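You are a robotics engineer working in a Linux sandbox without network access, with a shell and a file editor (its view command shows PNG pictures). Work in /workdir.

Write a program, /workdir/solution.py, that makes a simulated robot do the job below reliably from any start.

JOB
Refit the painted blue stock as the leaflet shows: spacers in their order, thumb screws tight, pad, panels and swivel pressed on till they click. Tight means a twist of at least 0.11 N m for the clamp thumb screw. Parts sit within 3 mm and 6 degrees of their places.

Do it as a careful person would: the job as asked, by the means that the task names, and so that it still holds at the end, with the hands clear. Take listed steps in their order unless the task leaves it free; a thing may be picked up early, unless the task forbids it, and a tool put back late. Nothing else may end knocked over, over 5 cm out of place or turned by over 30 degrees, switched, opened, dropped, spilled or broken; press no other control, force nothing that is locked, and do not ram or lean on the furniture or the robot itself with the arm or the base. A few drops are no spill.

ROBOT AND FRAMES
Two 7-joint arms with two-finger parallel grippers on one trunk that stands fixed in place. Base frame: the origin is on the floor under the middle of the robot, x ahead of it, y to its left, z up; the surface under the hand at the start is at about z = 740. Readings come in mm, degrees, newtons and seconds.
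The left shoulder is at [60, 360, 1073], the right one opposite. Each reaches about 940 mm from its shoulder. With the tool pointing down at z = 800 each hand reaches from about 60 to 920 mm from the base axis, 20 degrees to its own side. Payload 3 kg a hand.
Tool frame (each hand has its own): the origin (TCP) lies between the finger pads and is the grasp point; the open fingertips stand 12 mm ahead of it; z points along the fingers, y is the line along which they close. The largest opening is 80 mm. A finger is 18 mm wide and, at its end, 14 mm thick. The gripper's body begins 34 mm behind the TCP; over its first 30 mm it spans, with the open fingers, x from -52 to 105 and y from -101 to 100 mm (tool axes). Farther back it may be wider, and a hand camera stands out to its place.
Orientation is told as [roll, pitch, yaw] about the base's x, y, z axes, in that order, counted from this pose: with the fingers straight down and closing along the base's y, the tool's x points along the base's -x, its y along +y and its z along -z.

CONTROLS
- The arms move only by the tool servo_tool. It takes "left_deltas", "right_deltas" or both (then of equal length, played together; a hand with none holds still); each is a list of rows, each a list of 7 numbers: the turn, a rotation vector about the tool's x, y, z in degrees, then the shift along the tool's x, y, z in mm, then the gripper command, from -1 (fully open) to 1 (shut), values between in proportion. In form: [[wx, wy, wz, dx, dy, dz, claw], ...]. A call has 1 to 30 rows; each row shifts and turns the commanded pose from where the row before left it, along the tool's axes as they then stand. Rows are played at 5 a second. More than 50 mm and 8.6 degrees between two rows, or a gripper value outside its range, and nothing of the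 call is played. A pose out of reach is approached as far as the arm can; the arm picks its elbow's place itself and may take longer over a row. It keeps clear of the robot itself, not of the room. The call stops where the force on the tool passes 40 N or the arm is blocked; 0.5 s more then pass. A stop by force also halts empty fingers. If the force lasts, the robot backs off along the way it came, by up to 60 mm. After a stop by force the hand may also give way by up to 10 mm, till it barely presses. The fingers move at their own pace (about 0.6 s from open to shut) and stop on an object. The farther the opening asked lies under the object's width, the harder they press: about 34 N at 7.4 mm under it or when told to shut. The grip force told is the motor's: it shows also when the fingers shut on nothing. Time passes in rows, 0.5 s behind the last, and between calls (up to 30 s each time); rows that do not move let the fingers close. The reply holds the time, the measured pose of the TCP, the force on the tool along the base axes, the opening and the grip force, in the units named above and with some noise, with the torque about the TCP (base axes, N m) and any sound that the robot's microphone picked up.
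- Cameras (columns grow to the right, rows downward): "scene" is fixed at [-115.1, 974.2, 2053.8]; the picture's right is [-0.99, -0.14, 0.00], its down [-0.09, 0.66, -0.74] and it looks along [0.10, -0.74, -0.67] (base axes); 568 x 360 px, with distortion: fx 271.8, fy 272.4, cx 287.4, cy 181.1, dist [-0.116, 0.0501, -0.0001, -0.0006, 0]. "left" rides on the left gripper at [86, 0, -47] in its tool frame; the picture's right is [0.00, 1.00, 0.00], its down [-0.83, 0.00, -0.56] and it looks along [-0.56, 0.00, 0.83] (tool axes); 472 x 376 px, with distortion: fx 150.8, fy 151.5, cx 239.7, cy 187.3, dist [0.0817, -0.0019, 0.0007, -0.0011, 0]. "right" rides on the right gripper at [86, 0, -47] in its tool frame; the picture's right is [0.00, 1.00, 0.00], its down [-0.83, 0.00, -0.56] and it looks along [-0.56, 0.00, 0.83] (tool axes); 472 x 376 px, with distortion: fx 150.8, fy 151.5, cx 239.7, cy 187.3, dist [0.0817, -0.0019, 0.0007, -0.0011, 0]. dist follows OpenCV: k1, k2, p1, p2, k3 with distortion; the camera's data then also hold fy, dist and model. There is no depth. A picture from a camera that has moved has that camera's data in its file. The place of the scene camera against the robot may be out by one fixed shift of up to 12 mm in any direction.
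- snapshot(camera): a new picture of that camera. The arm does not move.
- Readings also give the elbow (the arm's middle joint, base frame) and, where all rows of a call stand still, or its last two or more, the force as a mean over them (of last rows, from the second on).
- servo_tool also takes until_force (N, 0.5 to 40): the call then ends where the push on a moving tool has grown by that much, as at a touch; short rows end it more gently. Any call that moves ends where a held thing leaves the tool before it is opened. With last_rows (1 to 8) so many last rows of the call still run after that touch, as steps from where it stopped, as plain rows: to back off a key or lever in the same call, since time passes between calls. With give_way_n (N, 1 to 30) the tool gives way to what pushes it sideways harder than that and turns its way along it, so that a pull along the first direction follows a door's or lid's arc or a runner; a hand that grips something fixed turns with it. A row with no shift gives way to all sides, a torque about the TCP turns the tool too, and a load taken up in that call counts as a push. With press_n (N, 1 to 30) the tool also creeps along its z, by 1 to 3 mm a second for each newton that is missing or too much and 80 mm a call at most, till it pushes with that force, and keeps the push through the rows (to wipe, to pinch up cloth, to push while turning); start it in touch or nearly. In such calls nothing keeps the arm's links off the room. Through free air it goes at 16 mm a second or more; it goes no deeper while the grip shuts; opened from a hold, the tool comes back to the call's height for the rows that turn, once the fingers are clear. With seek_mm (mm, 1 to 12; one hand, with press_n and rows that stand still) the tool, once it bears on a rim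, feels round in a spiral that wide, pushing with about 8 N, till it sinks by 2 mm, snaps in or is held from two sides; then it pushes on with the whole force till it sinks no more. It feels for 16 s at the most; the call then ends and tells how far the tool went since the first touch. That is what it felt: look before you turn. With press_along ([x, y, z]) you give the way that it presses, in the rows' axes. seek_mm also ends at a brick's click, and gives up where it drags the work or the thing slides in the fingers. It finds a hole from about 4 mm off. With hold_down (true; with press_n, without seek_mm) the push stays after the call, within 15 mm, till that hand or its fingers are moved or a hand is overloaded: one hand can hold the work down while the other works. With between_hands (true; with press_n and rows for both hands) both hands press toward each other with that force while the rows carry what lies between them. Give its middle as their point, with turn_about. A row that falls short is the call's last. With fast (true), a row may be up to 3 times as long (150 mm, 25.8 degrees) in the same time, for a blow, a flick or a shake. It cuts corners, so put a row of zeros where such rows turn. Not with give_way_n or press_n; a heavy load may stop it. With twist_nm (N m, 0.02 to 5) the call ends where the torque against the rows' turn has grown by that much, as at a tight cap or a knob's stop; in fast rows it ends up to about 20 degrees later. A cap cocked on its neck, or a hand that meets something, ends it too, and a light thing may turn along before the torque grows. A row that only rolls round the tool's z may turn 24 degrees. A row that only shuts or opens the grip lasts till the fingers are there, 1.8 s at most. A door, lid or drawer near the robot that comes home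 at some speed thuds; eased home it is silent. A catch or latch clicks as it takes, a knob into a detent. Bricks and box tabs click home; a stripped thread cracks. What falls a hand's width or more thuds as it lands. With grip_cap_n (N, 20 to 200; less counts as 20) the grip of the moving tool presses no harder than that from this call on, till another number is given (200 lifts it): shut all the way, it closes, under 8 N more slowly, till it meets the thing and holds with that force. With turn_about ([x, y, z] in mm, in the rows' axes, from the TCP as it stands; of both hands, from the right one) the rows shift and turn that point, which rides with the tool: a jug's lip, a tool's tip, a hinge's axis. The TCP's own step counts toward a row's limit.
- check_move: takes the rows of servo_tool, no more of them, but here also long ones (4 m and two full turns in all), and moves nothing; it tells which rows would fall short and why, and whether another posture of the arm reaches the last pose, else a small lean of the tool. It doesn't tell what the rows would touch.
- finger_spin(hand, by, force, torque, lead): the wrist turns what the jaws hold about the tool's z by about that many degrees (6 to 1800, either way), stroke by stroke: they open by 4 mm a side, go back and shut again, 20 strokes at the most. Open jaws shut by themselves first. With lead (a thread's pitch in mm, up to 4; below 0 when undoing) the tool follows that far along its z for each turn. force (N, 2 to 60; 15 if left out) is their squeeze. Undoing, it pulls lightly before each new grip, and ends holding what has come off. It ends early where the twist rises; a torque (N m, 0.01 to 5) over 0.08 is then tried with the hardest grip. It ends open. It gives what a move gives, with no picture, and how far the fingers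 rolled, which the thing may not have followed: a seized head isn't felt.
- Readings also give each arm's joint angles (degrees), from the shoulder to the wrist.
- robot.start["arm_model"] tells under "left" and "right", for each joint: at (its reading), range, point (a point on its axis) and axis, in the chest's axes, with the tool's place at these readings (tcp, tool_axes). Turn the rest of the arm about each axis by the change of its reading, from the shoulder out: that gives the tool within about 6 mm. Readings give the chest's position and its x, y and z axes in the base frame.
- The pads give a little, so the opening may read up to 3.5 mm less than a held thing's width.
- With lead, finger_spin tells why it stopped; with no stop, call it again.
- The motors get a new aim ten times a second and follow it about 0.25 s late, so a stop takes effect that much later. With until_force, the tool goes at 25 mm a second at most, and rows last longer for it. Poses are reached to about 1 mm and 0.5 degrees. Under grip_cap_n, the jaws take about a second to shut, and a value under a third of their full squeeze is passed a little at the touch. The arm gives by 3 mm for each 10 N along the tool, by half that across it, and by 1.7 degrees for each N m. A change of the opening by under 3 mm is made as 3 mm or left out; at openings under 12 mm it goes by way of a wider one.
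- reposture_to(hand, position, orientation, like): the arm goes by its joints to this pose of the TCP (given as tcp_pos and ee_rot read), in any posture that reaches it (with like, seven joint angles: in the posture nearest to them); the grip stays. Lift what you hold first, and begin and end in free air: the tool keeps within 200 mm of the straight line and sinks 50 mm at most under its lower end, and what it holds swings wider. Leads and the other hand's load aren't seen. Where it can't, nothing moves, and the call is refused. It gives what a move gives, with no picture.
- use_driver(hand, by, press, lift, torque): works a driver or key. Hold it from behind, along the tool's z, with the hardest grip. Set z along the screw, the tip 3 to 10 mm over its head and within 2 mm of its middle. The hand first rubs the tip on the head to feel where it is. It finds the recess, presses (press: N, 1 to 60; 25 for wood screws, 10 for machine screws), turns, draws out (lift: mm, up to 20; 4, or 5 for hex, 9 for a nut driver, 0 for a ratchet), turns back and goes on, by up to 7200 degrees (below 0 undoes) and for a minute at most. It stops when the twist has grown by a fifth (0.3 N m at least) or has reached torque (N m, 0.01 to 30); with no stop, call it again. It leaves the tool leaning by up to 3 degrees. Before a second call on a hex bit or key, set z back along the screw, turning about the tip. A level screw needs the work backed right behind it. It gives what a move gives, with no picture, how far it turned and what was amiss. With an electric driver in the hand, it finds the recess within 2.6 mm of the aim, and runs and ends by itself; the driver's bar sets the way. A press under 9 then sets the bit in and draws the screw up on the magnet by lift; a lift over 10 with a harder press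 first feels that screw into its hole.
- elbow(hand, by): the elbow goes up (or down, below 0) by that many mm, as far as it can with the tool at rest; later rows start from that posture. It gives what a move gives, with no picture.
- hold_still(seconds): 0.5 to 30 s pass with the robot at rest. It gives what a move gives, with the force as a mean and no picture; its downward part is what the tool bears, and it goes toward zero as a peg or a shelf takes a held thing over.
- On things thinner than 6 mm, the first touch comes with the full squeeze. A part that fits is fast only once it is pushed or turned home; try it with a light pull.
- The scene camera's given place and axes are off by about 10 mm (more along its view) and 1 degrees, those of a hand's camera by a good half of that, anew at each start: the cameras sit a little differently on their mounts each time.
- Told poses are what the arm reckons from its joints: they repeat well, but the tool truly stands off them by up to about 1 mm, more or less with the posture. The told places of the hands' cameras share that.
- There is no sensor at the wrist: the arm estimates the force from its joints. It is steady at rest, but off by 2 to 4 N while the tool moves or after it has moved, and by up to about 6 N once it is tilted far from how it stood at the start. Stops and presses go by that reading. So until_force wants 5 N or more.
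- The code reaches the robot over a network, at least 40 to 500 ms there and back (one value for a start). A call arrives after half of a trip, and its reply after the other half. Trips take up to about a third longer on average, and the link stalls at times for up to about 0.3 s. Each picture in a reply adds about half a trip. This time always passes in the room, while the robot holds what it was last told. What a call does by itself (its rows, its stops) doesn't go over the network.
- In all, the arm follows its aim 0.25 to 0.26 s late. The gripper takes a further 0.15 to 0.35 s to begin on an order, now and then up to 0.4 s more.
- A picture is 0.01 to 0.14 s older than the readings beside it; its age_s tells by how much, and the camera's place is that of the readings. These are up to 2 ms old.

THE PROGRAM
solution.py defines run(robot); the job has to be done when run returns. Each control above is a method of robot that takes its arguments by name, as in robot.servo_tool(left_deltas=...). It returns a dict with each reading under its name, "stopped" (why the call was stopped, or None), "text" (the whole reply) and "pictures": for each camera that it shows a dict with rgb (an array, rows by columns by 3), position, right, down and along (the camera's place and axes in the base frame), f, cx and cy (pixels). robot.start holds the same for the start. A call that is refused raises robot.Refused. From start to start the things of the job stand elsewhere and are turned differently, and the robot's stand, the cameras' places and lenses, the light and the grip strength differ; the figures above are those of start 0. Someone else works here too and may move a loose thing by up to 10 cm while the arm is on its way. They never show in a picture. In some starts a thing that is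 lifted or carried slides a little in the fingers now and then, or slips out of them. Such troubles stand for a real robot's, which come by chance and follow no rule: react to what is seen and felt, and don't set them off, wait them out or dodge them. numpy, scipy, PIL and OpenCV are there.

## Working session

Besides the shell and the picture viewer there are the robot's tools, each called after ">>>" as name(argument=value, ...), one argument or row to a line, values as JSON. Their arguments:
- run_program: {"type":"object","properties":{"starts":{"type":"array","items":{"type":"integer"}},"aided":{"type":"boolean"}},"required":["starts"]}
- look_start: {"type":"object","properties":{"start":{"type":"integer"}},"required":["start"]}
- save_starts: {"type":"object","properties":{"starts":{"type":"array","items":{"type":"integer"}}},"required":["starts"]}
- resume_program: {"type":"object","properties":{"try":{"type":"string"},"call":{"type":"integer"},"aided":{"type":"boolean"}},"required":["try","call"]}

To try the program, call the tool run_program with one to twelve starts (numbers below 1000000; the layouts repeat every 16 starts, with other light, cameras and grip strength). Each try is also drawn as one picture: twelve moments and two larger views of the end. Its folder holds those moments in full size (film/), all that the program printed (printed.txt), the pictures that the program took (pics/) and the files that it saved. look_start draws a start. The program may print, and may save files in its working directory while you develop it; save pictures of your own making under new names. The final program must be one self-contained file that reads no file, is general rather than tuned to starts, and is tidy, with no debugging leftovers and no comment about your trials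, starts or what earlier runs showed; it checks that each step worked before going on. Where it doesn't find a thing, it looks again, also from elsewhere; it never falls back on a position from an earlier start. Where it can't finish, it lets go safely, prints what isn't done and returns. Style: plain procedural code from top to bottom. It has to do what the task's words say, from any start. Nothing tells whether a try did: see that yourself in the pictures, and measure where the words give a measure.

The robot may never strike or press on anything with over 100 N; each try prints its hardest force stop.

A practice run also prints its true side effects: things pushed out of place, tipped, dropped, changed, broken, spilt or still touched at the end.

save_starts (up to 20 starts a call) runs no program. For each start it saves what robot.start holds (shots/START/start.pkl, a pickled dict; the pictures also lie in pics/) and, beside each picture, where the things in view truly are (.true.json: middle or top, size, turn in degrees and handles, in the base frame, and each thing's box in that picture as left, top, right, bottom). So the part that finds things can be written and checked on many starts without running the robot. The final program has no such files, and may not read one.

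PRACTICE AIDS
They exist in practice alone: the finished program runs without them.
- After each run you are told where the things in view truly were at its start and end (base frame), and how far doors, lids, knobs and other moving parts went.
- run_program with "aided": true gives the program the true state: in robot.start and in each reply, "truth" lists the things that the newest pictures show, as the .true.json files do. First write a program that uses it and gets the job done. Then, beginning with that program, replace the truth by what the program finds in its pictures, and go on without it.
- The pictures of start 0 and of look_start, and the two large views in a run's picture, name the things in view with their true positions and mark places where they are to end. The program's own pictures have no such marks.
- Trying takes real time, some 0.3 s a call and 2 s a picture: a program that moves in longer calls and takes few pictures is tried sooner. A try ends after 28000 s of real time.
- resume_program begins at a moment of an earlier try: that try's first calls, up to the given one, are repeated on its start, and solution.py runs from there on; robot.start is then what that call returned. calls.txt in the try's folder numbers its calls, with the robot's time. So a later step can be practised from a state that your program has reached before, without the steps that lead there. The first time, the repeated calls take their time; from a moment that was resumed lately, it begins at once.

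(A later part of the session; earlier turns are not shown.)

```bash
cd /workdir && cat src/e_scene.py
```

```text
# ---------------------------------------------------------------- finding things in pictures

CORNER, EXTENT = vec(-330, -660), vec(780, 1280)
TABLE_FRONT, TABLE_END = -240.0, -578.0
LABEL = (-170.0, -350.0)
GOOD = 0.2
PLAY = {"screw": vec(6, 6, 5, 15, 15, 15), "panel": vec(6, 6, 5, 15, 15, 15), "cheek": vec(6, 6, 3, 1.5, 4, 8),
        "swivel": vec(6, 6, 3, 1.5, 4, 8), "plate": vec(6, 6, 3, 0.3, 4, 8),
        "on the rods": vec(0.2, 6, 0.2, 0.1, 0.1, 0.3), "flat": vec(6, 6, 1, 0.2, 0.2, 8),
        "rolling": vec(6, 6, 4, 10, 10, 15)}


def bench(p, R=np.eye(3)):
    """Pose in the base frame of a pose in the bench frame."""
    return chain(S["bench"], (np.asarray(p, float), R))


def on_bench(points):
    return at(inverse(S["bench"]), points)


def seat(name):
    return chain(S["stock"], (vec(*PARTS[name]["seat"]), np.eye(3)))


def home(name):
    """The pose of a part in its rack or holder."""
    return bench(vec(*PARTS[name]["home"]), turn(90 * Z * (name == "swivel")))


def grid(height, cell):
    """Points of a level grid over the bench; its rows run along y."""
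    rows, columns = np.indices((EXTENT[::-1] / cell).astype(int))
    return np.dstack([CORNER[0] + cell * columns, CORNER[1] + cell * rows, np.full(rows.shape, height)])


def from_the_edge(p):
    """How far a point lies inside the board's edges."""
    place = on_bench(p)
    return min(*(place - WORK_BOARD.min(0))[:2], *(WORK_BOARD.max(0) - place)[:2])


def floor_under(p):
    return BOARD if from_the_edge(p) > 0 else TABLE


def likeness(view, colour):
    """How much each pixel looks like this colour, from 0 to 1. Black faces in the shade glow warm from the board."""
    if colour not in view["maps"]:
        red, green, blue = np.moveaxis(view["rgb"] / S["white"][view["camera"]], -1, 0)
        warmth = (red - blue) / (red + blue + 0.1)
        warm_glow = np.maximum(0.01, 0.23 - 0.6 * red)
        ramps = {"blue": [(-warmth - 0.15) / 0.15],
                 "dark": [(0.9 - red) / 0.2, (warm_glow - warmth) / 0.06, (warmth + 0.4) / 0.1],
                 "grey": [(0.0 - warmth) / 0.06, (warmth + 0.4) / 0.1, (1.3 - red) / 0.2],
                 "steel": [(0.0 - warmth) / 0.06, (warmth + 0.4) / 0.1, (red - 0.45) / 0.15],
                 "white": [(blue - 0.9) / 0.2, (0.01 - warmth) / 0.04, (warmth + 0.3) / 0.1],
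                 "paper": [(0.11 - warmth) / 0.08],
                 "orange": [((red - green) / (red + green + 0.1) - 0.17) / 0.08]}[colour]
        view["maps"][colour] = np.prod(np.clip(ramps, 0, 1), axis=0).astype(np.float32)
    return view["maps"][colour]


def laid_out(view, colour, plane, mask):
    """A colour's likeness on the points of a plane, and where the picture shows them."""
    uv = project(view, plane)
    seen = sample(mask, uv, 1) == 0
    return sample(likeness(view, colour), uv) * seen, seen


def match(image, pieces, turns, cell):
    """For each cell, the best agreement of the image with the pieces' footprint, and the index of its turn."""
    size = int((np.linalg.norm(np.vstack(pieces), axis=1).max() + 16) / cell)
    scores = []
    for R in turns:
        inside = np.zeros((2 * size + 1, 2 * size + 1), np.uint8)
        for piece in pieces:
            hull = cv2.convexHull(((piece @ R.T)[:, :2] / cell + size).astype(np.float32))
            cv2.fillConvexPoly(inside, np.round(hull * 8).astype(np.int32), 1, shift=3)
        distance = cv2.distanceTransform(1 - inside, cv2.DIST_L2, 3) * cell
        ring = (distance > 6) & (distance < 15)
        kernel = (inside / inside.sum() - 0.8 * ring / ring.sum()).astype(np.float32)
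        scores.append(cv2.filter2D(image.astype(np.float32), -1, kernel, borderType=cv2.BORDER_CONSTANT))
    return np.max(scores, 0), np.argmax(scores, 0)


def spot_stock(views):
    """Rough pose of the stock from pictures of the whole table, and how well it matched."""
    plane = grid(TOP - 8, 4.0) + 560 * X
    turns = [turn(yaw * Z) for yaw in range(-30, 31, 5)]
    best = (None, 0.0)
    for view in views:
        score, which = match(laid_out(view, "blue", plane, covered(view))[0], STOCK["pieces"][:-2], turns, 4.0)
        cell = np.unravel_index(score.argmax(), score.shape)
        if score[cell] > best[1]:
            best = (vec(*plane[cell][:2], AXIS), turns[which[cell]]), score[cell]
    return best


def board_colour(views):
    strip = at(S["bench"], box(np.arange(-195, -85, 5), np.arange(-490, 350, 5), (BOARD,)))
    colours = []
    for view in views:
        uv = project(view, strip)
        colours.append(sample(view["rgb"], uv)[0][sample(covered(view), uv, 1)[0] == 0])
    return np.median(np.vstack(colours), axis=0)


def spot_leaflet(views):
    """Pose of the middle of the leaning leaflet's foot, and how well it matched."""
    plane = grid(TABLE, 4.0)
    paper, seen = np.sum([laid_out(view, "paper", at(S["bench"], plane), covered(view, standing()))
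                          for view in views], axis=0)
    turns = [turn(yaw * Z) for yaw in np.arange(-27, 27.1, 1.5)]
    foot = box((-4, 20), (-210, 210), (0,))
    score, which = match(paper / np.maximum(seen, 1) * (plane[..., 0] > 116), [foot], turns, 4.0)
    score *= (plane[..., 0] < 280) & (abs(plane[..., 1] + 50) < 220)
    cell = np.unravel_index(score.argmax(), score.shape)
    return bench(vec(plane[cell][0] - 12, plane[cell][1], 0), turns[which[cell]]), score[cell]


def on_stock(name, pose):
    """Whether a part in this pose is on its way into its seat, or in it."""
    (x, y, z), R = chain(inverse(seat(name)), pose)
    if PARTS[name]["kind"] == "plate":
        return abs(x) < 6 and -36 < y < 4 and abs(z) < 4
    if PARTS[name]["kind"] == "cheek":
        return -42 < x < 6 and abs(y) < 5 and abs(z) < 13 and R[0, 0] > 0.9
    return math.hypot(x, y) < 4 and -4 < z < 9 and R[2, 2] > 0.9


def has_fallen(name, pose):
    """Whether a part in this pose lies on its face or its back, where no grip suits its seat."""
    return pose[1][2, 2] < {"screw": -0.6, "plate": 0.75}.get(PARTS[name]["kind"], 0.6)


def appearance(name, fallen, on_top):
    """The shape by which a part is recognised. On top of the stock the swivel is brighter than what it lies on."""
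    return PARTS[name] if not fallen else SWIVEL_ON_TOP if on_top and name == "swivel" else FALLEN[name]


def looks(name, pose):
    return appearance(name, has_fallen(name, pose), pose[0][2] > TOP - 4)


def standing(*left_out):
    """The stock, its pegs and all parts that lie somewhere, as (shape, pose) pairs."""
    parts = [(PARTS[name], pose) for name, pose in S["poses"].items() if name not in left_out]
    return [(STOCK, S["stock"]), (dict(pieces=PEGS), S["bench"]), *parts]


def racks_before(view, p):
    """The racks that stand between the camera and a point, as a (shape, pose) pair."""
    low, high = sorted(on_bench([eye(view)[0], p])[:, 1])
    return dict(pieces=[rack for rack in RACKS if low + 8 < rack[:, 1].mean() < high - 8]), S["bench"]


def masks_for(name, pose, views):
    """What hides a part or could be taken for it. The stock does neither to a part that sits on its top."""
    things = standing(name, *looks(name, pose).get("stands_out", ()))[int(pose[0][2] > TOP - 4):]
    return [covered(view, things + [racks_before(view, pose[0])] * (name in S["upset"])) for view in views]


def usual_tilts(name):
    kind = PARTS[name]["kind"]
    if kind == "screw":
        return [turn(yaw * Z) @ turn(80 * Y) for yaw in range(0, 360, 40)]
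    tilts = {"cheek": [(0, 0, 0), (0, 0, 180)],
             "panel": [(0, 0, 0), (20, 0, 0), (-20, 0, 0), (0, 20, 0), (0, -20, 0)]}.get(kind, [(0, 0, 0)])
    return [turn(vec(*tilt)) for tilt in tilts]


def open_ground(name, plane, on_top):
    """The points of a grid at which to look for a part: over the stock, or else on the free bench."""
    x, y = plane[..., 0], plane[..., 1]
    if on_top:
        return (abs(x) < 80) & (abs(y + 30) < 205)
    leaflet = at(inverse(S["leaflet"]), at(S["bench"], plane))
    bare = (x > TABLE_FRONT) & (y > TABLE_END) & (y < 480) & ((y < 415) | (x < 50)) & (x < 260)
    bare &= (leaflet[..., 0] < 0) | (abs(leaflet[..., 1]) > 215)
    off_paper = (x < WORK_BOARD[:, 0].max()) & ((x > LABEL[0]) | (y > LABEL[1]))
    return bare & off_paper if PARTS[name]["colour"] in ("white", "grey") else bare


def candidates(name, views, fallen, on_top):
    """The poses to try at each place where a part's footprint matches a picture laid onto the bench."""
    shape = appearance(name, fallen, on_top)
    tilts = shape["tilts"] if fallen else usual_tilts(name)
    rise = shape["height"] if fallen else 19 if shape["kind"] in ("cheek", "plate") else 12
    footprint = shape["pieces"][0] @ tilts[0].T if fallen else shape["pieces"][0]
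    turns = [turn(yaw * Z) for yaw in ((0,) if name in SCREWS else range(-84, 90, 12))]
    plane, found = grid(TOP + 10 if on_top else BOARD + min(rise + 4, 13), 3.0), []
    ground, things = open_ground(name, plane, on_top), standing(name, *shape.get("stands_out", ()))[on_top:]
    for view in views:
        camera = on_bench(eye(view)[0])
        steep = np.linalg.norm(plane - camera, axis=2) < 1.5 * (camera[2] - plane[..., 2]) + 30
        image = laid_out(view, shape["colour"], at(S["bench"], plane), covered(view, things))[0]
        score, which = match(image * ground, [footprint], turns, 3.0)
        peaks = (score > 0.3) & (score == cv2.dilate(score, np.ones((11, 11), np.uint8)))
        for cell in map(tuple, np.argwhere(peaks & steep)):
            ray = plane[cell] - camera
            height = (TOP if on_top else floor_under(at(S["bench"], plane[cell]))) + rise
            found.append((score[cell], bench(camera + ray * (height - camera[2]) / ray[2], turns[which[cell]])))
    poses = []
    for _, pose in sorted(found, key=lambda entry: -entry[0]):
        if all(np.linalg.norm(pose[0] - known[0]) > 18 for known in poses):
            poses.append(pose)
    lifts = [max(0, -(shape["points"] @ tilt[2]).min() - rise) * (shape["kind"] == "plate") for tilt in tilts]
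    return [[(p + lift * Z, R @ tilt) for tilt, lift in zip(tilts, lifts)] for p, R in poses[:4]]


def agreement(shape, pose, views, masks):
    """Share of the silhouette that has the part's colour, less what spills over round it; None if it is hidden."""
    inside, around = [], []
    for view, hidden in zip(views, masks):
        body, whole, unlit = (paint(view, np.zeros_like(hidden), pieces, pose) for pieces in
                              ([shape.get("lit", shape["pieces"][0])], shape["pieces"], shape.get("unlit", [])))
        ring = cv2.dilate(whole, np.ones((9, 9), np.uint8)) > cv2.dilate(whole, np.ones((5, 5), np.uint8))
        inside.append(likeness(view, shape["colour"])[(hidden == 0) & (body > unlit)])
        around.append(likeness(view, shape["colour"])[(hidden == 0) & (ring | (unlit > 0))])
    inside, around = np.concatenate(inside), np.concatenate(around)
    return inside.mean() - 0.7 * around.mean() if min(len(inside), len(around)) > 30 else None


def post_share(pose, views, masks):
    """How much the places of the cheek rest's posts look like steel. Its body looks much the same either way round."""
    body, *posts = PARTS["cheek rest"]["pieces"]
    seen = np.concatenate([likeness(view, "grey")[paint(view, np.zeros_like(hidden), posts, pose)
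                                                  > paint(view, hidden.copy(), [body], pose)]
                           for view, hidden in zip(views, masks)])
    return seen.mean() if len(seen) > 30 else 0.5


def lugs_show(shape, pose, views, masks):
    """Whether a panel's lugs show as dark spots on its upper face."""
    rings = np.array([[turn(angle * Z) @ X * radius for angle in range(0, 360, 30)] for radius in (1.5, 3.5, 9)])
    found = []
    for (view, hidden), side in itertools.product(zip(views, masks), (1, -1)):
        uv = project(view, at(pose, side * shape["lug"] + 6.3 * Z + rings) + 5 * Z)
        if not sample(hidden, uv, 1).any():
            brightness = sample(view["rgb"], uv).mean(2) + 1
            found.append(np.percentile(brightness[:2], 15) / np.percentile(brightness[2], 25))
    return bool(found) and np.median(found) < 0.8


def supported(name, pose, heights):
    """Whether a part could rest in this pose: neither sunk into the bench nor hanging in the air."""
    points = at(pose, PARTS[name]["points"])
    sunk = max(floor_under(p) - p[2] for p in points[np.argsort(points[:, 2])[:8]])
    askew = PARTS[name]["kind"] == "panel" and -0.97 < pose[1][2, 2] < 0
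    allowed = 4 if has_fallen(name, pose) else 6
    return on_stock(name, pose) or (sunk < allowed and not askew and clearance(heights, pose, PARTS[name]["hull"]) < 5)


def best_fit(name, guesses, views):
    """Fits a part from each guess. Returns the best pose and its score."""
    def remoteness(view):
        return np.linalg.norm(eye(view)[0] - place) + 1000.0 * sample(covered(view), project(view, [place]), 1)[0, 0]

    def scored(guess, reaches):
        pose, support = fit(shape, guess, near, masks, play, reaches)
        odds = 1 if supported(name, pose, heights) else 0.5
        if shape["kind"] == "panel":
            odds *= 1 if lugs_show(shape, pose, near, masks) == has_fallen(name, pose) else 0.4
        elif pose[1][2, 2] < -0.9:
            odds *= 0.75
        elif shape is PARTS["cheek rest"]:
            odds *= min(1.0, 0.3 + 1.2 * post_share(pose, near, masks))
        return pose, odds * support * (agreement(shape, pose, near, masks) or 0)

    shape, place, heights = looks(name, guesses[0]), guesses[0][0], widened(height_map(name), 4)
    near = sorted(views, key=remoteness)[:3]
    near = near[:2] + [view for view in near[2:] if remoteness(view) < 300]
    masks = masks_for(name, guesses[0], near)
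    on_rods = name in SPACERS and on_stock(name, guesses[0])
    play = PLAY["on the rods" if on_rods else shape.get("play", shape["kind"])]
    if "core" in shape:
        core = dict(shape, pieces=shape["core"])
        guesses = [fit(core, guess, near, masks, play, (14, 10, 6))[0] for guess in guesses]
    rough = sorted((scored(guess, (7, 5, 4, 2.5)) for guess in guesses), key=lambda result: -result[1])
    return max((scored(pose, (3, 2, 1.5)) for pose, _ in rough[:3]), key=lambda result: result[1])


def hole_darkness(pose, views):
    """How dark the spots are at which the pad has its holes in this pose; a middling value where they are hidden."""
    found = []
    for view, x in itertools.product(views, (-37.5, 37.5)):
        spots = at(pose, [(x + aside, 12.6, 0) for aside in (0, -1.5, 1.5, -9, 9)])
        uv, hidden = project(view, spots), masks_for("recoil pad", pose, [view])[0]
        if unit(eye(view)[0] - spots[0]) @ pose[1][:, 1] > 0.2 and not sample(hidden, uv, 1).any():
            brightness = sample(view["rgb"], uv)[0].mean(1)
            found.append(1 - brightness[:3].min() / brightness[3:].min())
    return max(found, default=0.2)


def recognise(name, views):
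    """A part's best pose in these pictures, and its score. After a mishap it may lie any way, even on the stock."""
    ways = (False, True) if name in S["upset"] else (False,)
    levels = ways if PARTS[name]["kind"] in ("screw", "panel", "swivel") else (False,)
    places = [guesses for fallen, on_top in itertools.product(ways, levels)
              for guesses in candidates(name, views, fallen, on_top)]
    places += [[home(name)]] if "home" in PARTS[name] else []
    fits = [best_fit(name, guesses, views) for guesses in places]
    return max(fits, key=lambda result: result[1], default=(None, 0.0))
```

```bash
cd /workdir && cat src/d_shapes.py
```

```text
# ---------------------------------------------------------------- shapes
# A part's axes are those of the stock once the part is seated. Its "tint" is the least of some mixes of
# red, green, blue and a constant, the colours taken against the board's beige; in it the part is bright.
# A grip is a closing axis, a place for the TCP, the width there and a cost.

def box(x, y, z):
    return np.array([(a, b, c) for a in x for b in y for c in z], float)


def skin(x, y, z, spacing):
    """Points on the faces of a box."""
    grids = [np.linspace(low, high, math.ceil((high - low) / spacing) + 1) for low, high in (x, y, z)]
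    points = box(*grids)
    return points[(np.isin(points[:, 0], x) | np.isin(points[:, 1], y) | np.isin(points[:, 2], z))]


def slab(length, width, radius, layers):
    """Convex body over a rounded rectangle; layers are pairs of height and inset."""
    arc = np.radians(np.linspace(0, 90, 5))
    return np.vstack([np.c_[sx * (length / 2 - radius + (radius - inset) * np.cos(arc)),
                            sy * (width / 2 - radius + (radius - inset) * np.sin(arc)), np.full(5, z)]
                      for z, inset in layers for sx in (-1, 1) for sy in (-1, 1)])


def rod(start, end, radius):
    start, end = vec(*start), vec(*end)
    way = unit(end - start)
    across = unit(np.cross(way, X if abs(way[0]) < 0.7 else Y))
    ring = [radius * turn(way * angle) @ across for angle in range(0, 360, 24)]
    return np.vstack([start + ring, end + ring])


def prism(corners, low, high):
    return np.array([(x, y, z) for x, y in corners for z in (low, high)], float)


def shape_of(pieces, tint, contrast=0.15, unseen=(), **more):
    points = np.vstack([*pieces, *unseen])
    return dict(pieces=pieces, tint=tint, contrast=contrast, points=points,
                hull=skin(*zip(points.min(0), points.max(0)), 9), **more)


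TABLE, BOARD, AXIS, TOP = 740.0, 752.0, 785.0, 804.0
COOL = ((-1.05, 0.0, 0.85, 0.0),)
DARK = ((-1.05, 0.0, 0.42, 0.21), (0.9, 0.0, -0.7, 0.03))
STEEL = ((-1.05, 0.0, 0.85, 0.0), (0.9, 0.0, -0.7, 0.1))
ON_EDGE = turn(90 * X)

OUTLINE = np.array([
    (68.4, -166.7), (-64.9, -166.9), (-64.8, -142.2), (-45.1, -138.8), (-45.1, -10.5), (-61.6, -6.9), (-60.3, 30.3),
    (-56.1, 33.7), (-25.2, 29.6), (-7.4, 40.7), (-4.9, 48.9), (-6.4, 64.9), (-12.5, 70.9), (-46.4, 85.1),
    (-67.3, 114.5), (-68.5, 166.6), (-36.2, 166.4), (-33.3, 137.7), (-6.3, 123.5), (56.1, 128.0), (61.7, 123.4),
    (59.1, 68.7), (47.5, 41.8)])
BUTT, COMB, ROD_TIPS, ROD_MIDDLE = -167.5, -45.7, -205.0, 1.8
STOCK = shape_of(
    [prism(OUTLINE[list(corners)], -19, 19) for corners in
     ((0, 1, 2, 3), (0, 3, 4, 8, 9, 22), (4, 5, 6, 7, 8), (9, 10, 11, 12, 18, 19, 20, 21, 22), (12, 13, 14, 17, 18),
      (14, 15, 16, 17))] + [rod((ROD_MIDDLE + x, BUTT, 0), (ROD_MIDDLE + x, ROD_TIPS, 0), 3) for x in (-37.5, 37.5)],
    COOL, 0.25, outline=np.c_[OUTLINE, np.full(len(OUTLINE), 18.5)])


def plate(width, layers, tint, contrast, colour, seat, home):
    grips = [(Y, (x, 0, 20), width - 0.8, abs(x) / 3) for x in (0, -20, 20)]
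    return shape_of([slab(134, 38.5, 15, layers) @ ON_EDGE], tint, contrast, kind="plate", colour=colour, grips=grips,
                    angles=(0, 0), spins=[], seat=(ROD_MIDDLE, seat, 0), clear=-25 * Y, thickness=width,
                    home=(9, home, 771.5))


def thumb_screw(y):
    pieces = [slab(25.6, 25.6, 12.8, ((-5.8, 0), (3.8, 0), (5.8, 2))),
              rod((0, 0, -6), (0, 0, -14), 6.2), rod((0, 0, -14), (0, 0, -30.8), 2.7)]
    by_rim = [(turn(yaw * Z) @ Y, (0, 0, 0), 25.5, min(abs(yaw), 20) / 4) for yaw in (0, 8, -8, 16, -16, 60, -60)]
    by_faces = [(Z, (0, 0, 0), 11, 0), (turn(-23 * Y) @ Z, (1.5, 0, -3.6), 11, 1)]
    return shape_of(pieces, DARK, kind="screw", colour="dark", angles=(-8, 53), seat=(-25.7, y, 35.7), clear=5.5 * Z,
                    grips=by_rim + by_faces, spins=[turn(yaw * Z) for yaw in range(30, 360, 30)], rest=turn(-67 * Y))


LOOP_CORNERS = np.array([(0, 6, 3), (0, 17.3, 9), (0, 17.3, 21.5), (0, 14, 25)])
LOOP_SIDES = [rod(a, b, 1.7) * vec(1, side, 1) for a, b in zip(LOOP_CORNERS, LOOP_CORNERS[1:]) for side in (1, -1)]
LOOP_TOP = rod((0, -14.5, 25), (0, 14.5, 25), 1.9)
SWIVEL_BODY = rod((0, 0, -5.5), (0, 0, 7.2), 6.5)
SPACER = ((-3.8, 0), (3.8, 0))
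SPACERS = ("white spacer", "grey spacer", "orange spacer")
SCREWS = ("first thumb screw", "second thumb screw")
PARTS = {
    SPACERS[0]: dict(plate(8, SPACER, ((-0.4, 0.0, 0.9, 0.0),), 0.15, "white", BUTT - 4, -407),
                     floor=0.4, lit=box((-60, 60), (-3, 3), (18,))),
    SPACERS[1]: dict(plate(8, SPACER, COOL, 0.1, "grey", BUTT - 12, -302), floor=-0.2),
    SPACERS[2]: plate(8, SPACER, ((1.05, -0.96, -0.25, 0.0),), 0.15, "orange", BUTT - 20, -354.5),
    "recoil pad": plate(25.5, ((-12.6, 3), (-8.6, 0), (12.6, 0)), DARK, 0.15, "dark", BUTT - 37, -460.5),
    "cheek rest": shape_of(
        [np.vstack([box((x,), (-59.5, 59.5), (-z, z)) for x, z in ((16, 17.7), (0, 17.7), (-12.3, 11.5), (-14.5, 2))]),
         rod((16, -39, 0), (63.3, -39, 0), 3.9), rod((16, 39, 0), (63.3, 39, 0), 3.9)],
        COOL, unseen=[box((0, 16), (-59, 59), (-19, 19))], kind="cheek", colour="blue", angles=(0, 0),
        grips=[(X, (0.75, y, 4), 30.6, abs(y) / 3) for y in (0, -15, 15)],
        spins=[], seat=(COMB - 16, -74.5, 0), clear=-35 * X),
    SCREWS[0]: thumb_screw(-35.5),
    SCREWS[1]: thumb_screw(-113.5),
    "rubber panel": shape_of(
        [slab(58, 38, 12, ((0, 3), (3, 0), (9, 0), (12.2, 3)))], DARK, unseen=[box((-20, 20), (-3, 3), (-8,))],
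        kind="panel", colour="dark", thickness=12, lug=17 * X, angles=(-30, 30),
        grips=[(X, (0, y, 12), 56.5, abs(y) / 2) for y in (0, -8, 8)]
        + [(Y, (x, 0, 12), 37, 3 + abs(x) / 4) for x in (0, -13, 13)],
        spins=[turn(180 * Z)], seat=(24.0, 98.4, 19), clear=3.5 * Z),
    "carbon panel": shape_of(
        [slab(32, 110, 7.5, ((3.5, 0), (7.8, 0), (9.2, 1.5)))], DARK,
        unseen=[box((-3, 3), (-38, 38), (-8,)), box((-16, 16), (-55, 55), (0,))], kind="panel", colour="dark",
        grips=[(X, (0, y, 11.5), 31, abs(y) / 6) for y in (0, -15, 15, -30, 30)], thickness=9, lug=35 * Y,
        angles=(-23, 23), spins=[turn(180 * Z)], seat=(24.3, -47.5, 19), clear=3.5 * Z),
    "swivel": shape_of(
        [rod((0, 0, 5), (0, 0, 7.2), 7), LOOP_TOP, *LOOP_SIDES], STEEL, 0.1, unseen=[rod((0, 0, -15.5), (0, 0, 5), 5)],
        lit=LOOP_TOP, kind="swivel", colour="grey",
        grips=[(turn(facet * Z) @ X, (0, 0, 8.5), 12.8, 0) for facet in (11.25, -11.25)] + [(Y, (0, 0, 22), 37, 30)],
        angles=(-30, 30), spins=[turn(180 * Z)], seat=(32.3, -144.4, 25.5), clear=0 * Z, home=(-157, 202.5, 779.5))}

# How each part looks after it has fallen over: the tilts to try, its height then, and the grips for taking it up.
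# Such a grip is a closing axis, the way of the fingers, a place for the TCP and the width there.
OVER = [turn(180 * Y)]
FALLEN = {
    **{name: dict(PARTS[name], tilts=[turn(tilt * X) for tilt in (90, 68, -68, 52, -52)],
                  height=PARTS[name]["thickness"] / 2, lit=PARTS[name]["pieces"][0], cants=(0, -10, 10, -20, 20),
                  grips=[(Z, -side * Y, (x, side * 9.5, 0), 38) for x in (-45, 45, -57, 57) for side in (1, -1)])
       for name in (*SPACERS, "recoil pad")},
    **{name: dict(PARTS[name], tilts=OVER, height=6,
                  grips=[(turn(yaw * Z) @ Y, Z, (0, 0, -21), 12) for yaw in range(0, 180, 30)]) for name in SCREWS},
    "cheek rest": dict(PARTS["cheek rest"], core=PARTS["cheek rest"]["pieces"][:1], play="flat", height=15.5,
                       unlit=[rod((46, y, 0), (63.3, y, 0), 3.9) for y in (-39, 39)],
                       grips=[(Y, -X, (48, y, 0), 7.5) for y in (-39, 39)],
                       tilts=[turn(yaw * Z) @ turn(-tilt * Y) for tilt in (90, 122) for yaw in (0, 180)]),
    "rubber panel": dict(PARTS["rubber panel"], tilts=OVER, height=12,
                         grips=[(Y, Z, (x, 0, -1.3), 37) for x in (0, -14, 14)] + [(X, Z, (0, 0, -1.3), 56.5)]),
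    "carbon panel": dict(PARTS["carbon panel"], tilts=OVER, height=9,
                         grips=[(X, Z, (0, y, -4.3), 31) for y in (-36, -18, 18, 36)]),
    "swivel": dict(PARTS["swivel"], play="rolling", height=7, lit=SWIVEL_BODY,
                   tilts=[turn(yaw * Z) @ turn(85 * Y) for yaw in range(0, 360, 30)],
                   pieces=[SWIVEL_BODY, rod((0, 0, -15.5), (0, 0, -5.5), 3.4), LOOP_TOP, *LOOP_SIDES],
                   grips=[(R @ Y, R @ X, R @ vec(-7.5, 0, -8.5), 12.8)
                          for R in (turn(roll * Z) for roll in (0, -18, 18))])}
SWIVEL_ON_TOP = dict(FALLEN["swivel"], tint=(*STEEL, (0.7, 0.0, 0.0, -0.45)), colour="steel",
                     stands_out=("orange spacer", "recoil pad", "cheek rest", "rubber panel", "carbon panel"))

WORK_BOARD = box((-200, 108), (-502, 356), (TABLE, BOARD))
RACKS = [box((-38, 53), (y - 10.5, y + 10.5), (BOARD, 764)) for y in (-302, -354.5, -407)]
FIXTURES = [box((-172, -142), (182, 337), (BOARD, 772)), box((-72, -21), (266, 288), (BOARD, 764)),
            box((43, 64), (227, 328), (BOARD, 764)), box((-111, -99), (-393, -291), (BOARD, 764)), *RACKS]
PEGS = [rod((x, y, BOARD), (x, y, 788), 7.5)
        for x, y in ((-70, 14), (-77, 152), (-53, 174), (34, 133), (70, 97), (73, -140))]
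NEIGHBOUR = [box((14, 330), (376, 700), (TABLE, 753)), box((60, 330), (425, 700), (TABLE, 800)),
             box((200, 330), (385, 700), (TABLE, 920))]
LEAFLET = [box((8 * i, 260), (-222, 222), (TABLE, TABLE + 11 * i + 6)) for i in range(25)]

GRIPPER_ROW = 335
CAMERA, SIGHT = vec(86, 0, -47), vec(-0.562, 0, 0.827)
FINGER = np.vstack([skin((-9, 9), (0, 14), (-3, 12.5), 4.7), skin((-10, 10), (0, 21), (-15, -9), 7),
                    skin((-13, 13), (0, 33), (-35, -25), 9)])
HAND_BODY = np.vstack([skin((-32, 32), (-101, 101), (-70, -33), 10), skin((-56, -25), (-18, 18), (-80, -43), 10),
                       skin((31, 108), (-18, 18), (-83, -33), 10), skin((-45, 45), (-90, 50), (-230, -110), 25)])


def finger_pieces(jaws):
    """The fingers as the hand's camera sees them."""
    tip = box((-9, 9), (0, 14), (-12, 12.5))
    link = np.vstack([box((-10, 10), (0, 17), (-8,)), box((-16, 16), (0, 45), (-35,))])
    return [(piece + Y * jaws / 2) * vec(1, side, 1) for piece in (tip, link) for side in (-1, 1)]


def hand_points(*openings):
    fingers = np.vstack([FINGER + Y * jaws / 2 for jaws in openings])
    return np.vstack([fingers, fingers * vec(1, -1, 1), HAND_BODY])
```

```bash
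cd /workdir && ./mkall.sh && python3 dev/smoke.py 057_start35/survey021 2>&1 | tail -15; cat src/g_look.py
```

```text
057_start35/survey021 missing False ['cheek rest', 'first thumb screw', 'second thumb screw', 'rubber panel', 'carbon panel']
   cheek rest 0.75 [-175.03 -423.06  770.06]
   carbon panel 0.39 [127.63  57.67 747.27]
   rubber panel 0.71 [-63.48 324.26 760.63]
   first thumb screw 0.60 [-161.87   11.23  766.72]
   second thumb screw 0.51 [128.51 142.98 753.94]
   again False [1, 1, 1, 0, 1, 2, 1, 2, 2, 2] 7 s


# ---------------------------------------------------------------- looking

STOCK_SIGHTS = ((0, 0, 0, 210), (60, 0, 0, 210), (0, 0, -25, 200), (0, -25, 0, 170), (-60, 0, 15, 190),
                (-120, 0, 0, 210), (-180, 0, -45, 210))
STATIONS = {"left": ((-130, 80, 15), (20, 130, 0), (20, 330, 0), (-130, 310, 15)),
            "right": ((-130, -140, 15), (20, -300, 0), (-130, -400, 15))}
STATION_SHIFTS = ((0, 0, 0), (-30, 60, -35), (25, -60, -35))
CLOSE_PLACES = ((-15, 55, 125), (-70, 0, 125), (-15, -55, 125))
CLOSE_TURNS = ((0, 0), (0, -12), (50, 0), (-50, 0), (95, 0), (-95, 0))
FAR_TURNS = ((50, -15), (-50, -15), (95, -15), (-95, -15), (-135, -10), (-170, 0))
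SLIDES = (-14, 14, -28, 28)
BIG_FIRST = ("cheek rest", "recoil pad", *SPACERS, "carbon panel", "rubber panel", *SCREWS, "swivel")


def camera_pose(hand, place, R):
    """Tool pose with the camera at this place, or as much higher as is safe."""
    pose = (place - R @ CAMERA, R)
    return raised(pose, free_height(hand, [pose], 80))


def look(hand, pose):
    """A list with the picture from this tool pose; it is empty where the arm does not reach."""
    if strain(hand, pose) == math.inf or not reachable(hand, [pose]):
        return []
    travel(hand, *pose, 80)
    shift(hand, 0.0, rest=1)
    return [snap(hand)]


def close_views(hand, centre):
    """Pictures of a point from three sides, with the hand turned the way that lets it come nearest."""
    def cost(poses):
        return sum(min(strain(hand, pose), 60) + (pose[0][2] - centre[2]) / 4 for pose in poses)

    def round_it(yaw, pitch):
        return [camera_pose(hand, centre + turn(yaw * Z) @ place, upright(yaw, 0, pitch)) for place in CLOSE_PLACES]

    for turns in (CLOSE_TURNS, CLOSE_TURNS + FAR_TURNS):
        poses = min((round_it(SIDE[hand] * yaw, pitch) for yaw, pitch in turns), key=cost)
        if sum(strain(hand, pose) < math.inf for pose in poses) > 1:
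            break
    nearest_first = sorted((poses, poses[::-1]), key=lambda order: np.linalg.norm(order[0][0] - tool(hand)[0]))[0]
    views = [view for pose in nearest_first for view in look(hand, pose)]
    if len(views) < 2:
        raise Trouble("the %s hand cannot get a close look" % hand)
    return views


def place_bench(stock):
    S["stock"] = stock
    S["bench"] = stock[0] * vec(1, 1, 0), turn(heading(stock[1][:, 0]) * Z)
    S["leaflet"], S["leaflet score"] = bench(vec(125, -50, 0)), 0.3


def find_stock():
    start = S["robot"].start["pictures"]
    views = [view_of(start[hand], hand, tool=tool(hand), jaws=opening(hand)) for hand in HANDS if hand in start]
    for hand, y in (("left", 150), ("right", -150), ("left", 350), ("right", -350), (None, None)):
        pose, score = spot_stock(views)
        if score > 0.5:
            return place_bench(pose)
        if hand:
            move(other(hand), vec(450, -500 * SIDE[hand], 1100), upright())
            move(hand, vec(520, y, 1100), upright(), rest=1)
            views = [snap(hand)]
    raise Trouble("the stock is nowhere to be seen")


def calibrate(hand):
    """Finds how the hand's camera sits on its mount, and the stock with it, from all round the stock."""
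    take_over(hand)
    for attempt in range(3):
        target = at(S["stock"], vec(0, -52 + (40 - 15 * attempt) * SIDE[hand], 19))
        views = []
        for yaw, roll, pitch, far in STOCK_SIGHTS:
            turns = [upright(SIDE[hand] * yaw, SIDE[hand] * roll, share * pitch) for share in (1, 0.7)]
            poses = [camera_pose(hand, target - far * R @ SIGHT, R) for R in turns]
            views += look(hand, poses[0] if strain(hand, poses[0]) < math.inf else poses[1])
        S["white"][hand], masks, fits = board_colour(views), [covered(view) for view in views], []
        for depth in (0, 12, -12, 24):
            S["mount"][hand] = vec(0, 0, depth, 0, 0, 0)
            rough = spot_stock(views[:1])[0] or S["stock"]
            found = fit(STOCK, rough, views, masks, vec(5, 5, 2, 0.5, 0.5, 2), (10, 8, 6, 4, 2.5, 1.5, 1.5, 1.5), 5.0)
            fits.append((*found, S["mount"][hand]))
        pose, support, S["mount"][hand] = max(fits, key=lambda result: result[1])
        if support > 0.6:
            return place_bench(pose)
    raise Trouble("the %s camera could not be checked against the stock" % hand)


def loose():
    return [name for name in BIG_FIRST if name in S["poses"] and name not in S["done"]]


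def shows(view, name):
    """Whether a picture shows most of a part's place from well above."""
    pose = S["poses"][name]
    sight = eye(view)[0] - pose[0]
    uv = project(view, at(pose, PARTS[name]["pieces"][0]))
    steep = np.linalg.norm(sight) < 1.5 * sight[2]
    return steep and np.mean(sample(masks_for(name, pose, [view])[0], uv, 1) == 0) > 0.6


def forget_missing(views, names):
    """Forgets the places of parts that these pictures show to be gone. Returns whether there were any."""
    gone = []
    for name in names:
        pose, near = S["poses"][name], [view for view in views if shows(view, name)]
        if near and name != "swivel" and not on_stock(name, pose):
            share = agreement(looks(name, pose), pose, near, masks_for(name, pose, near))
            if share is not None and share < 0.08:
                gone.append(name)
    for name in gone:
        del S["poses"][name]
    return bool(gone)


def survey():
    """Looks over the whole bench for the leaflet and for the parts that are not where they were."""
    views, aside = [], STATION_SHIFTS[S["surveys"] % len(STATION_SHIFTS)]
    S["surveys"] += 1
    S["stale"] = False
    for hand in sorted(HANDS, key=lambda hand: abs(tool(hand)[0][1])):
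        take_over(hand)
        for x, y, pitch in STATIONS[hand]:
            views += look(hand, camera_pose(hand, bench(vec(x, y, 985) + aside)[0], upright(0, 0, pitch)))
    leaflet, score = spot_leaflet(views)
    if score > S["leaflet score"]:
        S["leaflet"], S["leaflet score"] = leaflet, score
    forget_missing(views, loose())
    for name in BIG_FIRST:
        if name not in S["poses"]:
            pose, score = recognise(name, views)
            if score > GOOD / 2:
                S["poses"][name] = pose


def refit_stock(views):
    """Updates the stock's pose; the parts on it ride along. Beyond its play between the pegs, the board has slid."""
    masks = [covered(view, standing()[1:]) for view in views]
    pose, support = fit(STOCK, S["stock"], views, masks, vec(3, 3, 1, 0.3, 0.3, 2), (7, 5, 3, 2, 1.5, 1.5))
    if support < 0.5:
        raise Trouble("the stock is not where it was")
    slide = (pose[0] - S["bench"][0]) * vec(1, 1, 0)
    slide *= np.linalg.norm(slide) > 7
    for name, (p, R) in S["poses"].items():
        if on_stock(name, (p, R)):
            S["poses"][name] = chain(pose, chain(inverse(S["stock"]), (p, R)))
        elif floor_under(p) == BOARD:
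            S["poses"][name] = p + slide, R
    S["stock"], S["bench"] = pose, (S["bench"][0] + slide, S["bench"][1])


def look_at_seat(hand, name):
    views = close_views(hand, at(S["stock"], vec(0, np.clip(PARTS[name]["seat"][1], -150, 60), 25)))
    refit_stock(views)
    return views


def measure(name, views):
    """Refines a part's pose from close pictures. Returns whether it was there."""
    known, kind = S["poses"][name], PARTS[name]["kind"]
    guesses, free = [known], not on_stock(name, known)
    if free and kind == "plate":
        guesses += [(at(known, slide * X), known[1]) for slide in SLIDES]
    elif free and kind != "swivel" and not has_fallen(name, known):
        level = turn((heading(known[1][:, 0]) if kind != "screw" else 0) * Z)
        slides = (0, *SLIDES) if kind == "cheek" else (0,)
        guesses += [(known[0] + slide * level[:, 1], level @ tilt) for tilt in usual_tilts(name) for slide in slides]
    pose, score = best_fit(name, guesses, views)
    if name in S["upset"] or (score < 2 * GOOD and len(guesses) > 1 and kind != "plate"):
        pose, score = max((pose, score), recognise(name, views), key=lambda result: result[1])
    if score < GOOD * (0.7 if kind == "screw" else 1):
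        del S["poses"][name]
        return False
    if name == "recoil pad" and name in S["upset"] and free:
        facing = max((pose, (pose[0], pose[1] @ turn(180 * Z))), key=lambda either: hole_darkness(either, views))
        pose = best_fit(name, [facing], views)[0]
    if kind == "screw" and abs(pose[1][2, 2]) < 0.9:
        across = unit(np.cross(pose[1][:, 2], Z))
        pose = pose[0], np.c_[np.cross(across, pose[1][:, 2]), across, pose[1][:, 2]]
    S["poses"][name] = pose
    return True


def locate(hand, name):
    """Measures a part from close by, following it where it lies a little way off."""
    for _ in range(3):
        expected = S["poses"][name][0]
        try:
            views = close_views(hand, expected)
        except Trouble:
            del S["poses"][name]
            raise
        if not measure(name, views):
            pose, score = recognise(name, views)
            if score < GOOD / 2:
                break
            S["poses"][name] = pose
        elif np.linalg.norm(S["poses"][name][0] - expected) < 25:
            return
    S["poses"].pop(name, None)
    raise Trouble("the %s is not where it was" % name)


def look_in_hand(hand):
    """Refines the pose of the held part between the fingers, where it may have slid."""
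    check_grip(hand)
    name, held = S["held"][hand][:2]
    if PARTS[name]["kind"] == "plate":
        return
    view = snap(hand)
    view.update(told=chain(inverse(view["tool"]), view["told"]), tool=(np.zeros(3), np.eye(3)))
    roll = 5 if PARTS[name]["kind"] == "panel" else 0.7
    fits = [fit(PARTS[name], (held[0] + slide * Z, held[1]), [view], [covered(view)], vec(0.6, 0.5, 2.5, roll, 2.5, 1),
                (4, 2.5, 1.5, 1.5)) for slide in (0, 3.5, 7)]
    pose, support = max(fits, key=lambda result: result[1] - 0.01 * np.linalg.norm(result[0][0] - held[0]))
    if support > 0.35:
        S["held"][hand][1] = pose
```

```bash
cd /workdir && ls runs/094_start244 runs/094_start251 runs/094_start252 runs/094_start249 runs/093_start240 | grep -v png | tr '\n' ' ' | cut -c1-3000
```

```text
runs/093_start240: calls.txt film fit022.pkl fit030.pkl fit034.pkl fit040.pkl fit044.pkl fit050.pkl fit054.pkl fit060.pkl fit064.pkl fit067.pkl fit070.pkl fit076.pkl fit087.pkl fit092.pkl fit097.pkl fit103.pkl fit108.pkl fit114.pkl fit119.pkl fit125.pkl fit130.pkl fit136.pkl fit140.pkl fit142.pkl fit144.pkl fit154.pkl fit163.pkl fit180.pkl hand026.pkl hand080.pkl hand091.pkl hand096.pkl hand107.pkl hand118.pkl hand129.pkl log.txt pics printed.txt solution.py state0127.pkl state0205.pkl state0277.pkl state0351.pkl state0490.pkl state0572.pkl state0687.pkl state0757.pkl state0817.pkl state0884.pkl state0925.pkl state0962.pkl state1004.pkl state1050.pkl state1083.pkl survey021.pkl survey153.pkl survey162.pkl survey172.pkl survey179.pkl  runs/094_start244: calls.txt film fit021.pkl fit029.pkl fit033.pkl fit039.pkl fit043.pkl fit049.pkl fit053.pkl fit059.pkl fit063.pkl fit066.pkl fit069.pkl fit072.pkl fit078.pkl fit089.pkl fit092.pkl fit096.pkl fit102.pkl fit106.pkl fit109.pkl fit114.pkl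 fit120.pkl fit125.pkl fit131.pkl fit135.pkl fit138.pkl fit144.pkl fit148.pkl fit159.pkl fit165.pkl fit170.pkl fit174.pkl fit180.pkl fit186.pkl fit190.pkl fit193.pkl fit199.pkl fit204.pkl fit210.pkl fit214.pkl fit220.pkl fit226.pkl fit230.pkl fit233.pkl fit236.pkl fit246.pkl fit249.pkl fit252.pkl fit262.pkl fit265.pkl fit268.pkl fit278.pkl fit288.pkl fit298.pkl fit301.pkl fit304.pkl hand025.pkl hand082.pkl hand113.pkl hand124.pkl hand169.pkl hand203.pkl log.txt pics printed.txt solution.py state0087.pkl state0196.pkl state0264.pkl state0342.pkl state0646.pkl state0727.pkl state0775.pkl state0823.pkl state0972.pkl state1013.pkl state1088.pkl state1211.pkl state1280.pkl state1323.pkl state1414.pkl state1458.pkl state1507.pkl state1548.pkl state1587.pkl state1658.pkl state1729.pkl state1776.pkl state1824.pkl survey020.pkl survey158.pkl survey245.pkl survey261.pkl survey277.pkl survey287.pkl survey297.pkl  runs/094_start249: calls.txt film fit022.pkl fit027.pkl fit035.pkl fit039.pkl fit045.pkl fit049.pkl fit055.pkl fit059.pkl fit065.pkl fit069.pkl fit072.pkl fit075.pkl fit081.pkl fit092.pkl fit096.pkl fit102.pkl fit107.pkl fit112.pkl fit117.pkl fit122.pkl fit126.pkl fit129.pkl fit135.pkl fit139.pkl fit145.pkl fit151.pkl fit156.pkl fit161.pkl fit165.pkl fit175.pkl fit185.pkl fit189.pkl fit199.pkl fit208.pkl fit211.pkl fit220.pkl fit222.pkl hand026.pkl hand031.pkl hand085.pkl hand111.pkl hand116.pkl hand155.pkl log.txt pics printed.txt solution.py state0095.pkl state0228.pkl state0305.pkl state0372.pkl state0524.pkl state0608.pkl state0652.pkl state0702.pkl state0813.pkl state0850.pkl state0916.pkl state0960.pkl state1032.pkl state1067.pkl state1084.pkl state1131.pkl state1205.pkl state1248.pkl state1303.pkl survey021.pkl survey174.pkl survey184.pkl survey198.pkl survey207.pkl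 survey219.pkl  runs/094_start251: calls.txt film fit025.pkl fit029.pkl fit035.pkl fit039.pkl fit045.pkl fit049.pkl fit055.pkl fit059.pkl fit062.pkl fit065.pkl fit071.pkl fit082.pkl fit086.pkl fit089.pk
```

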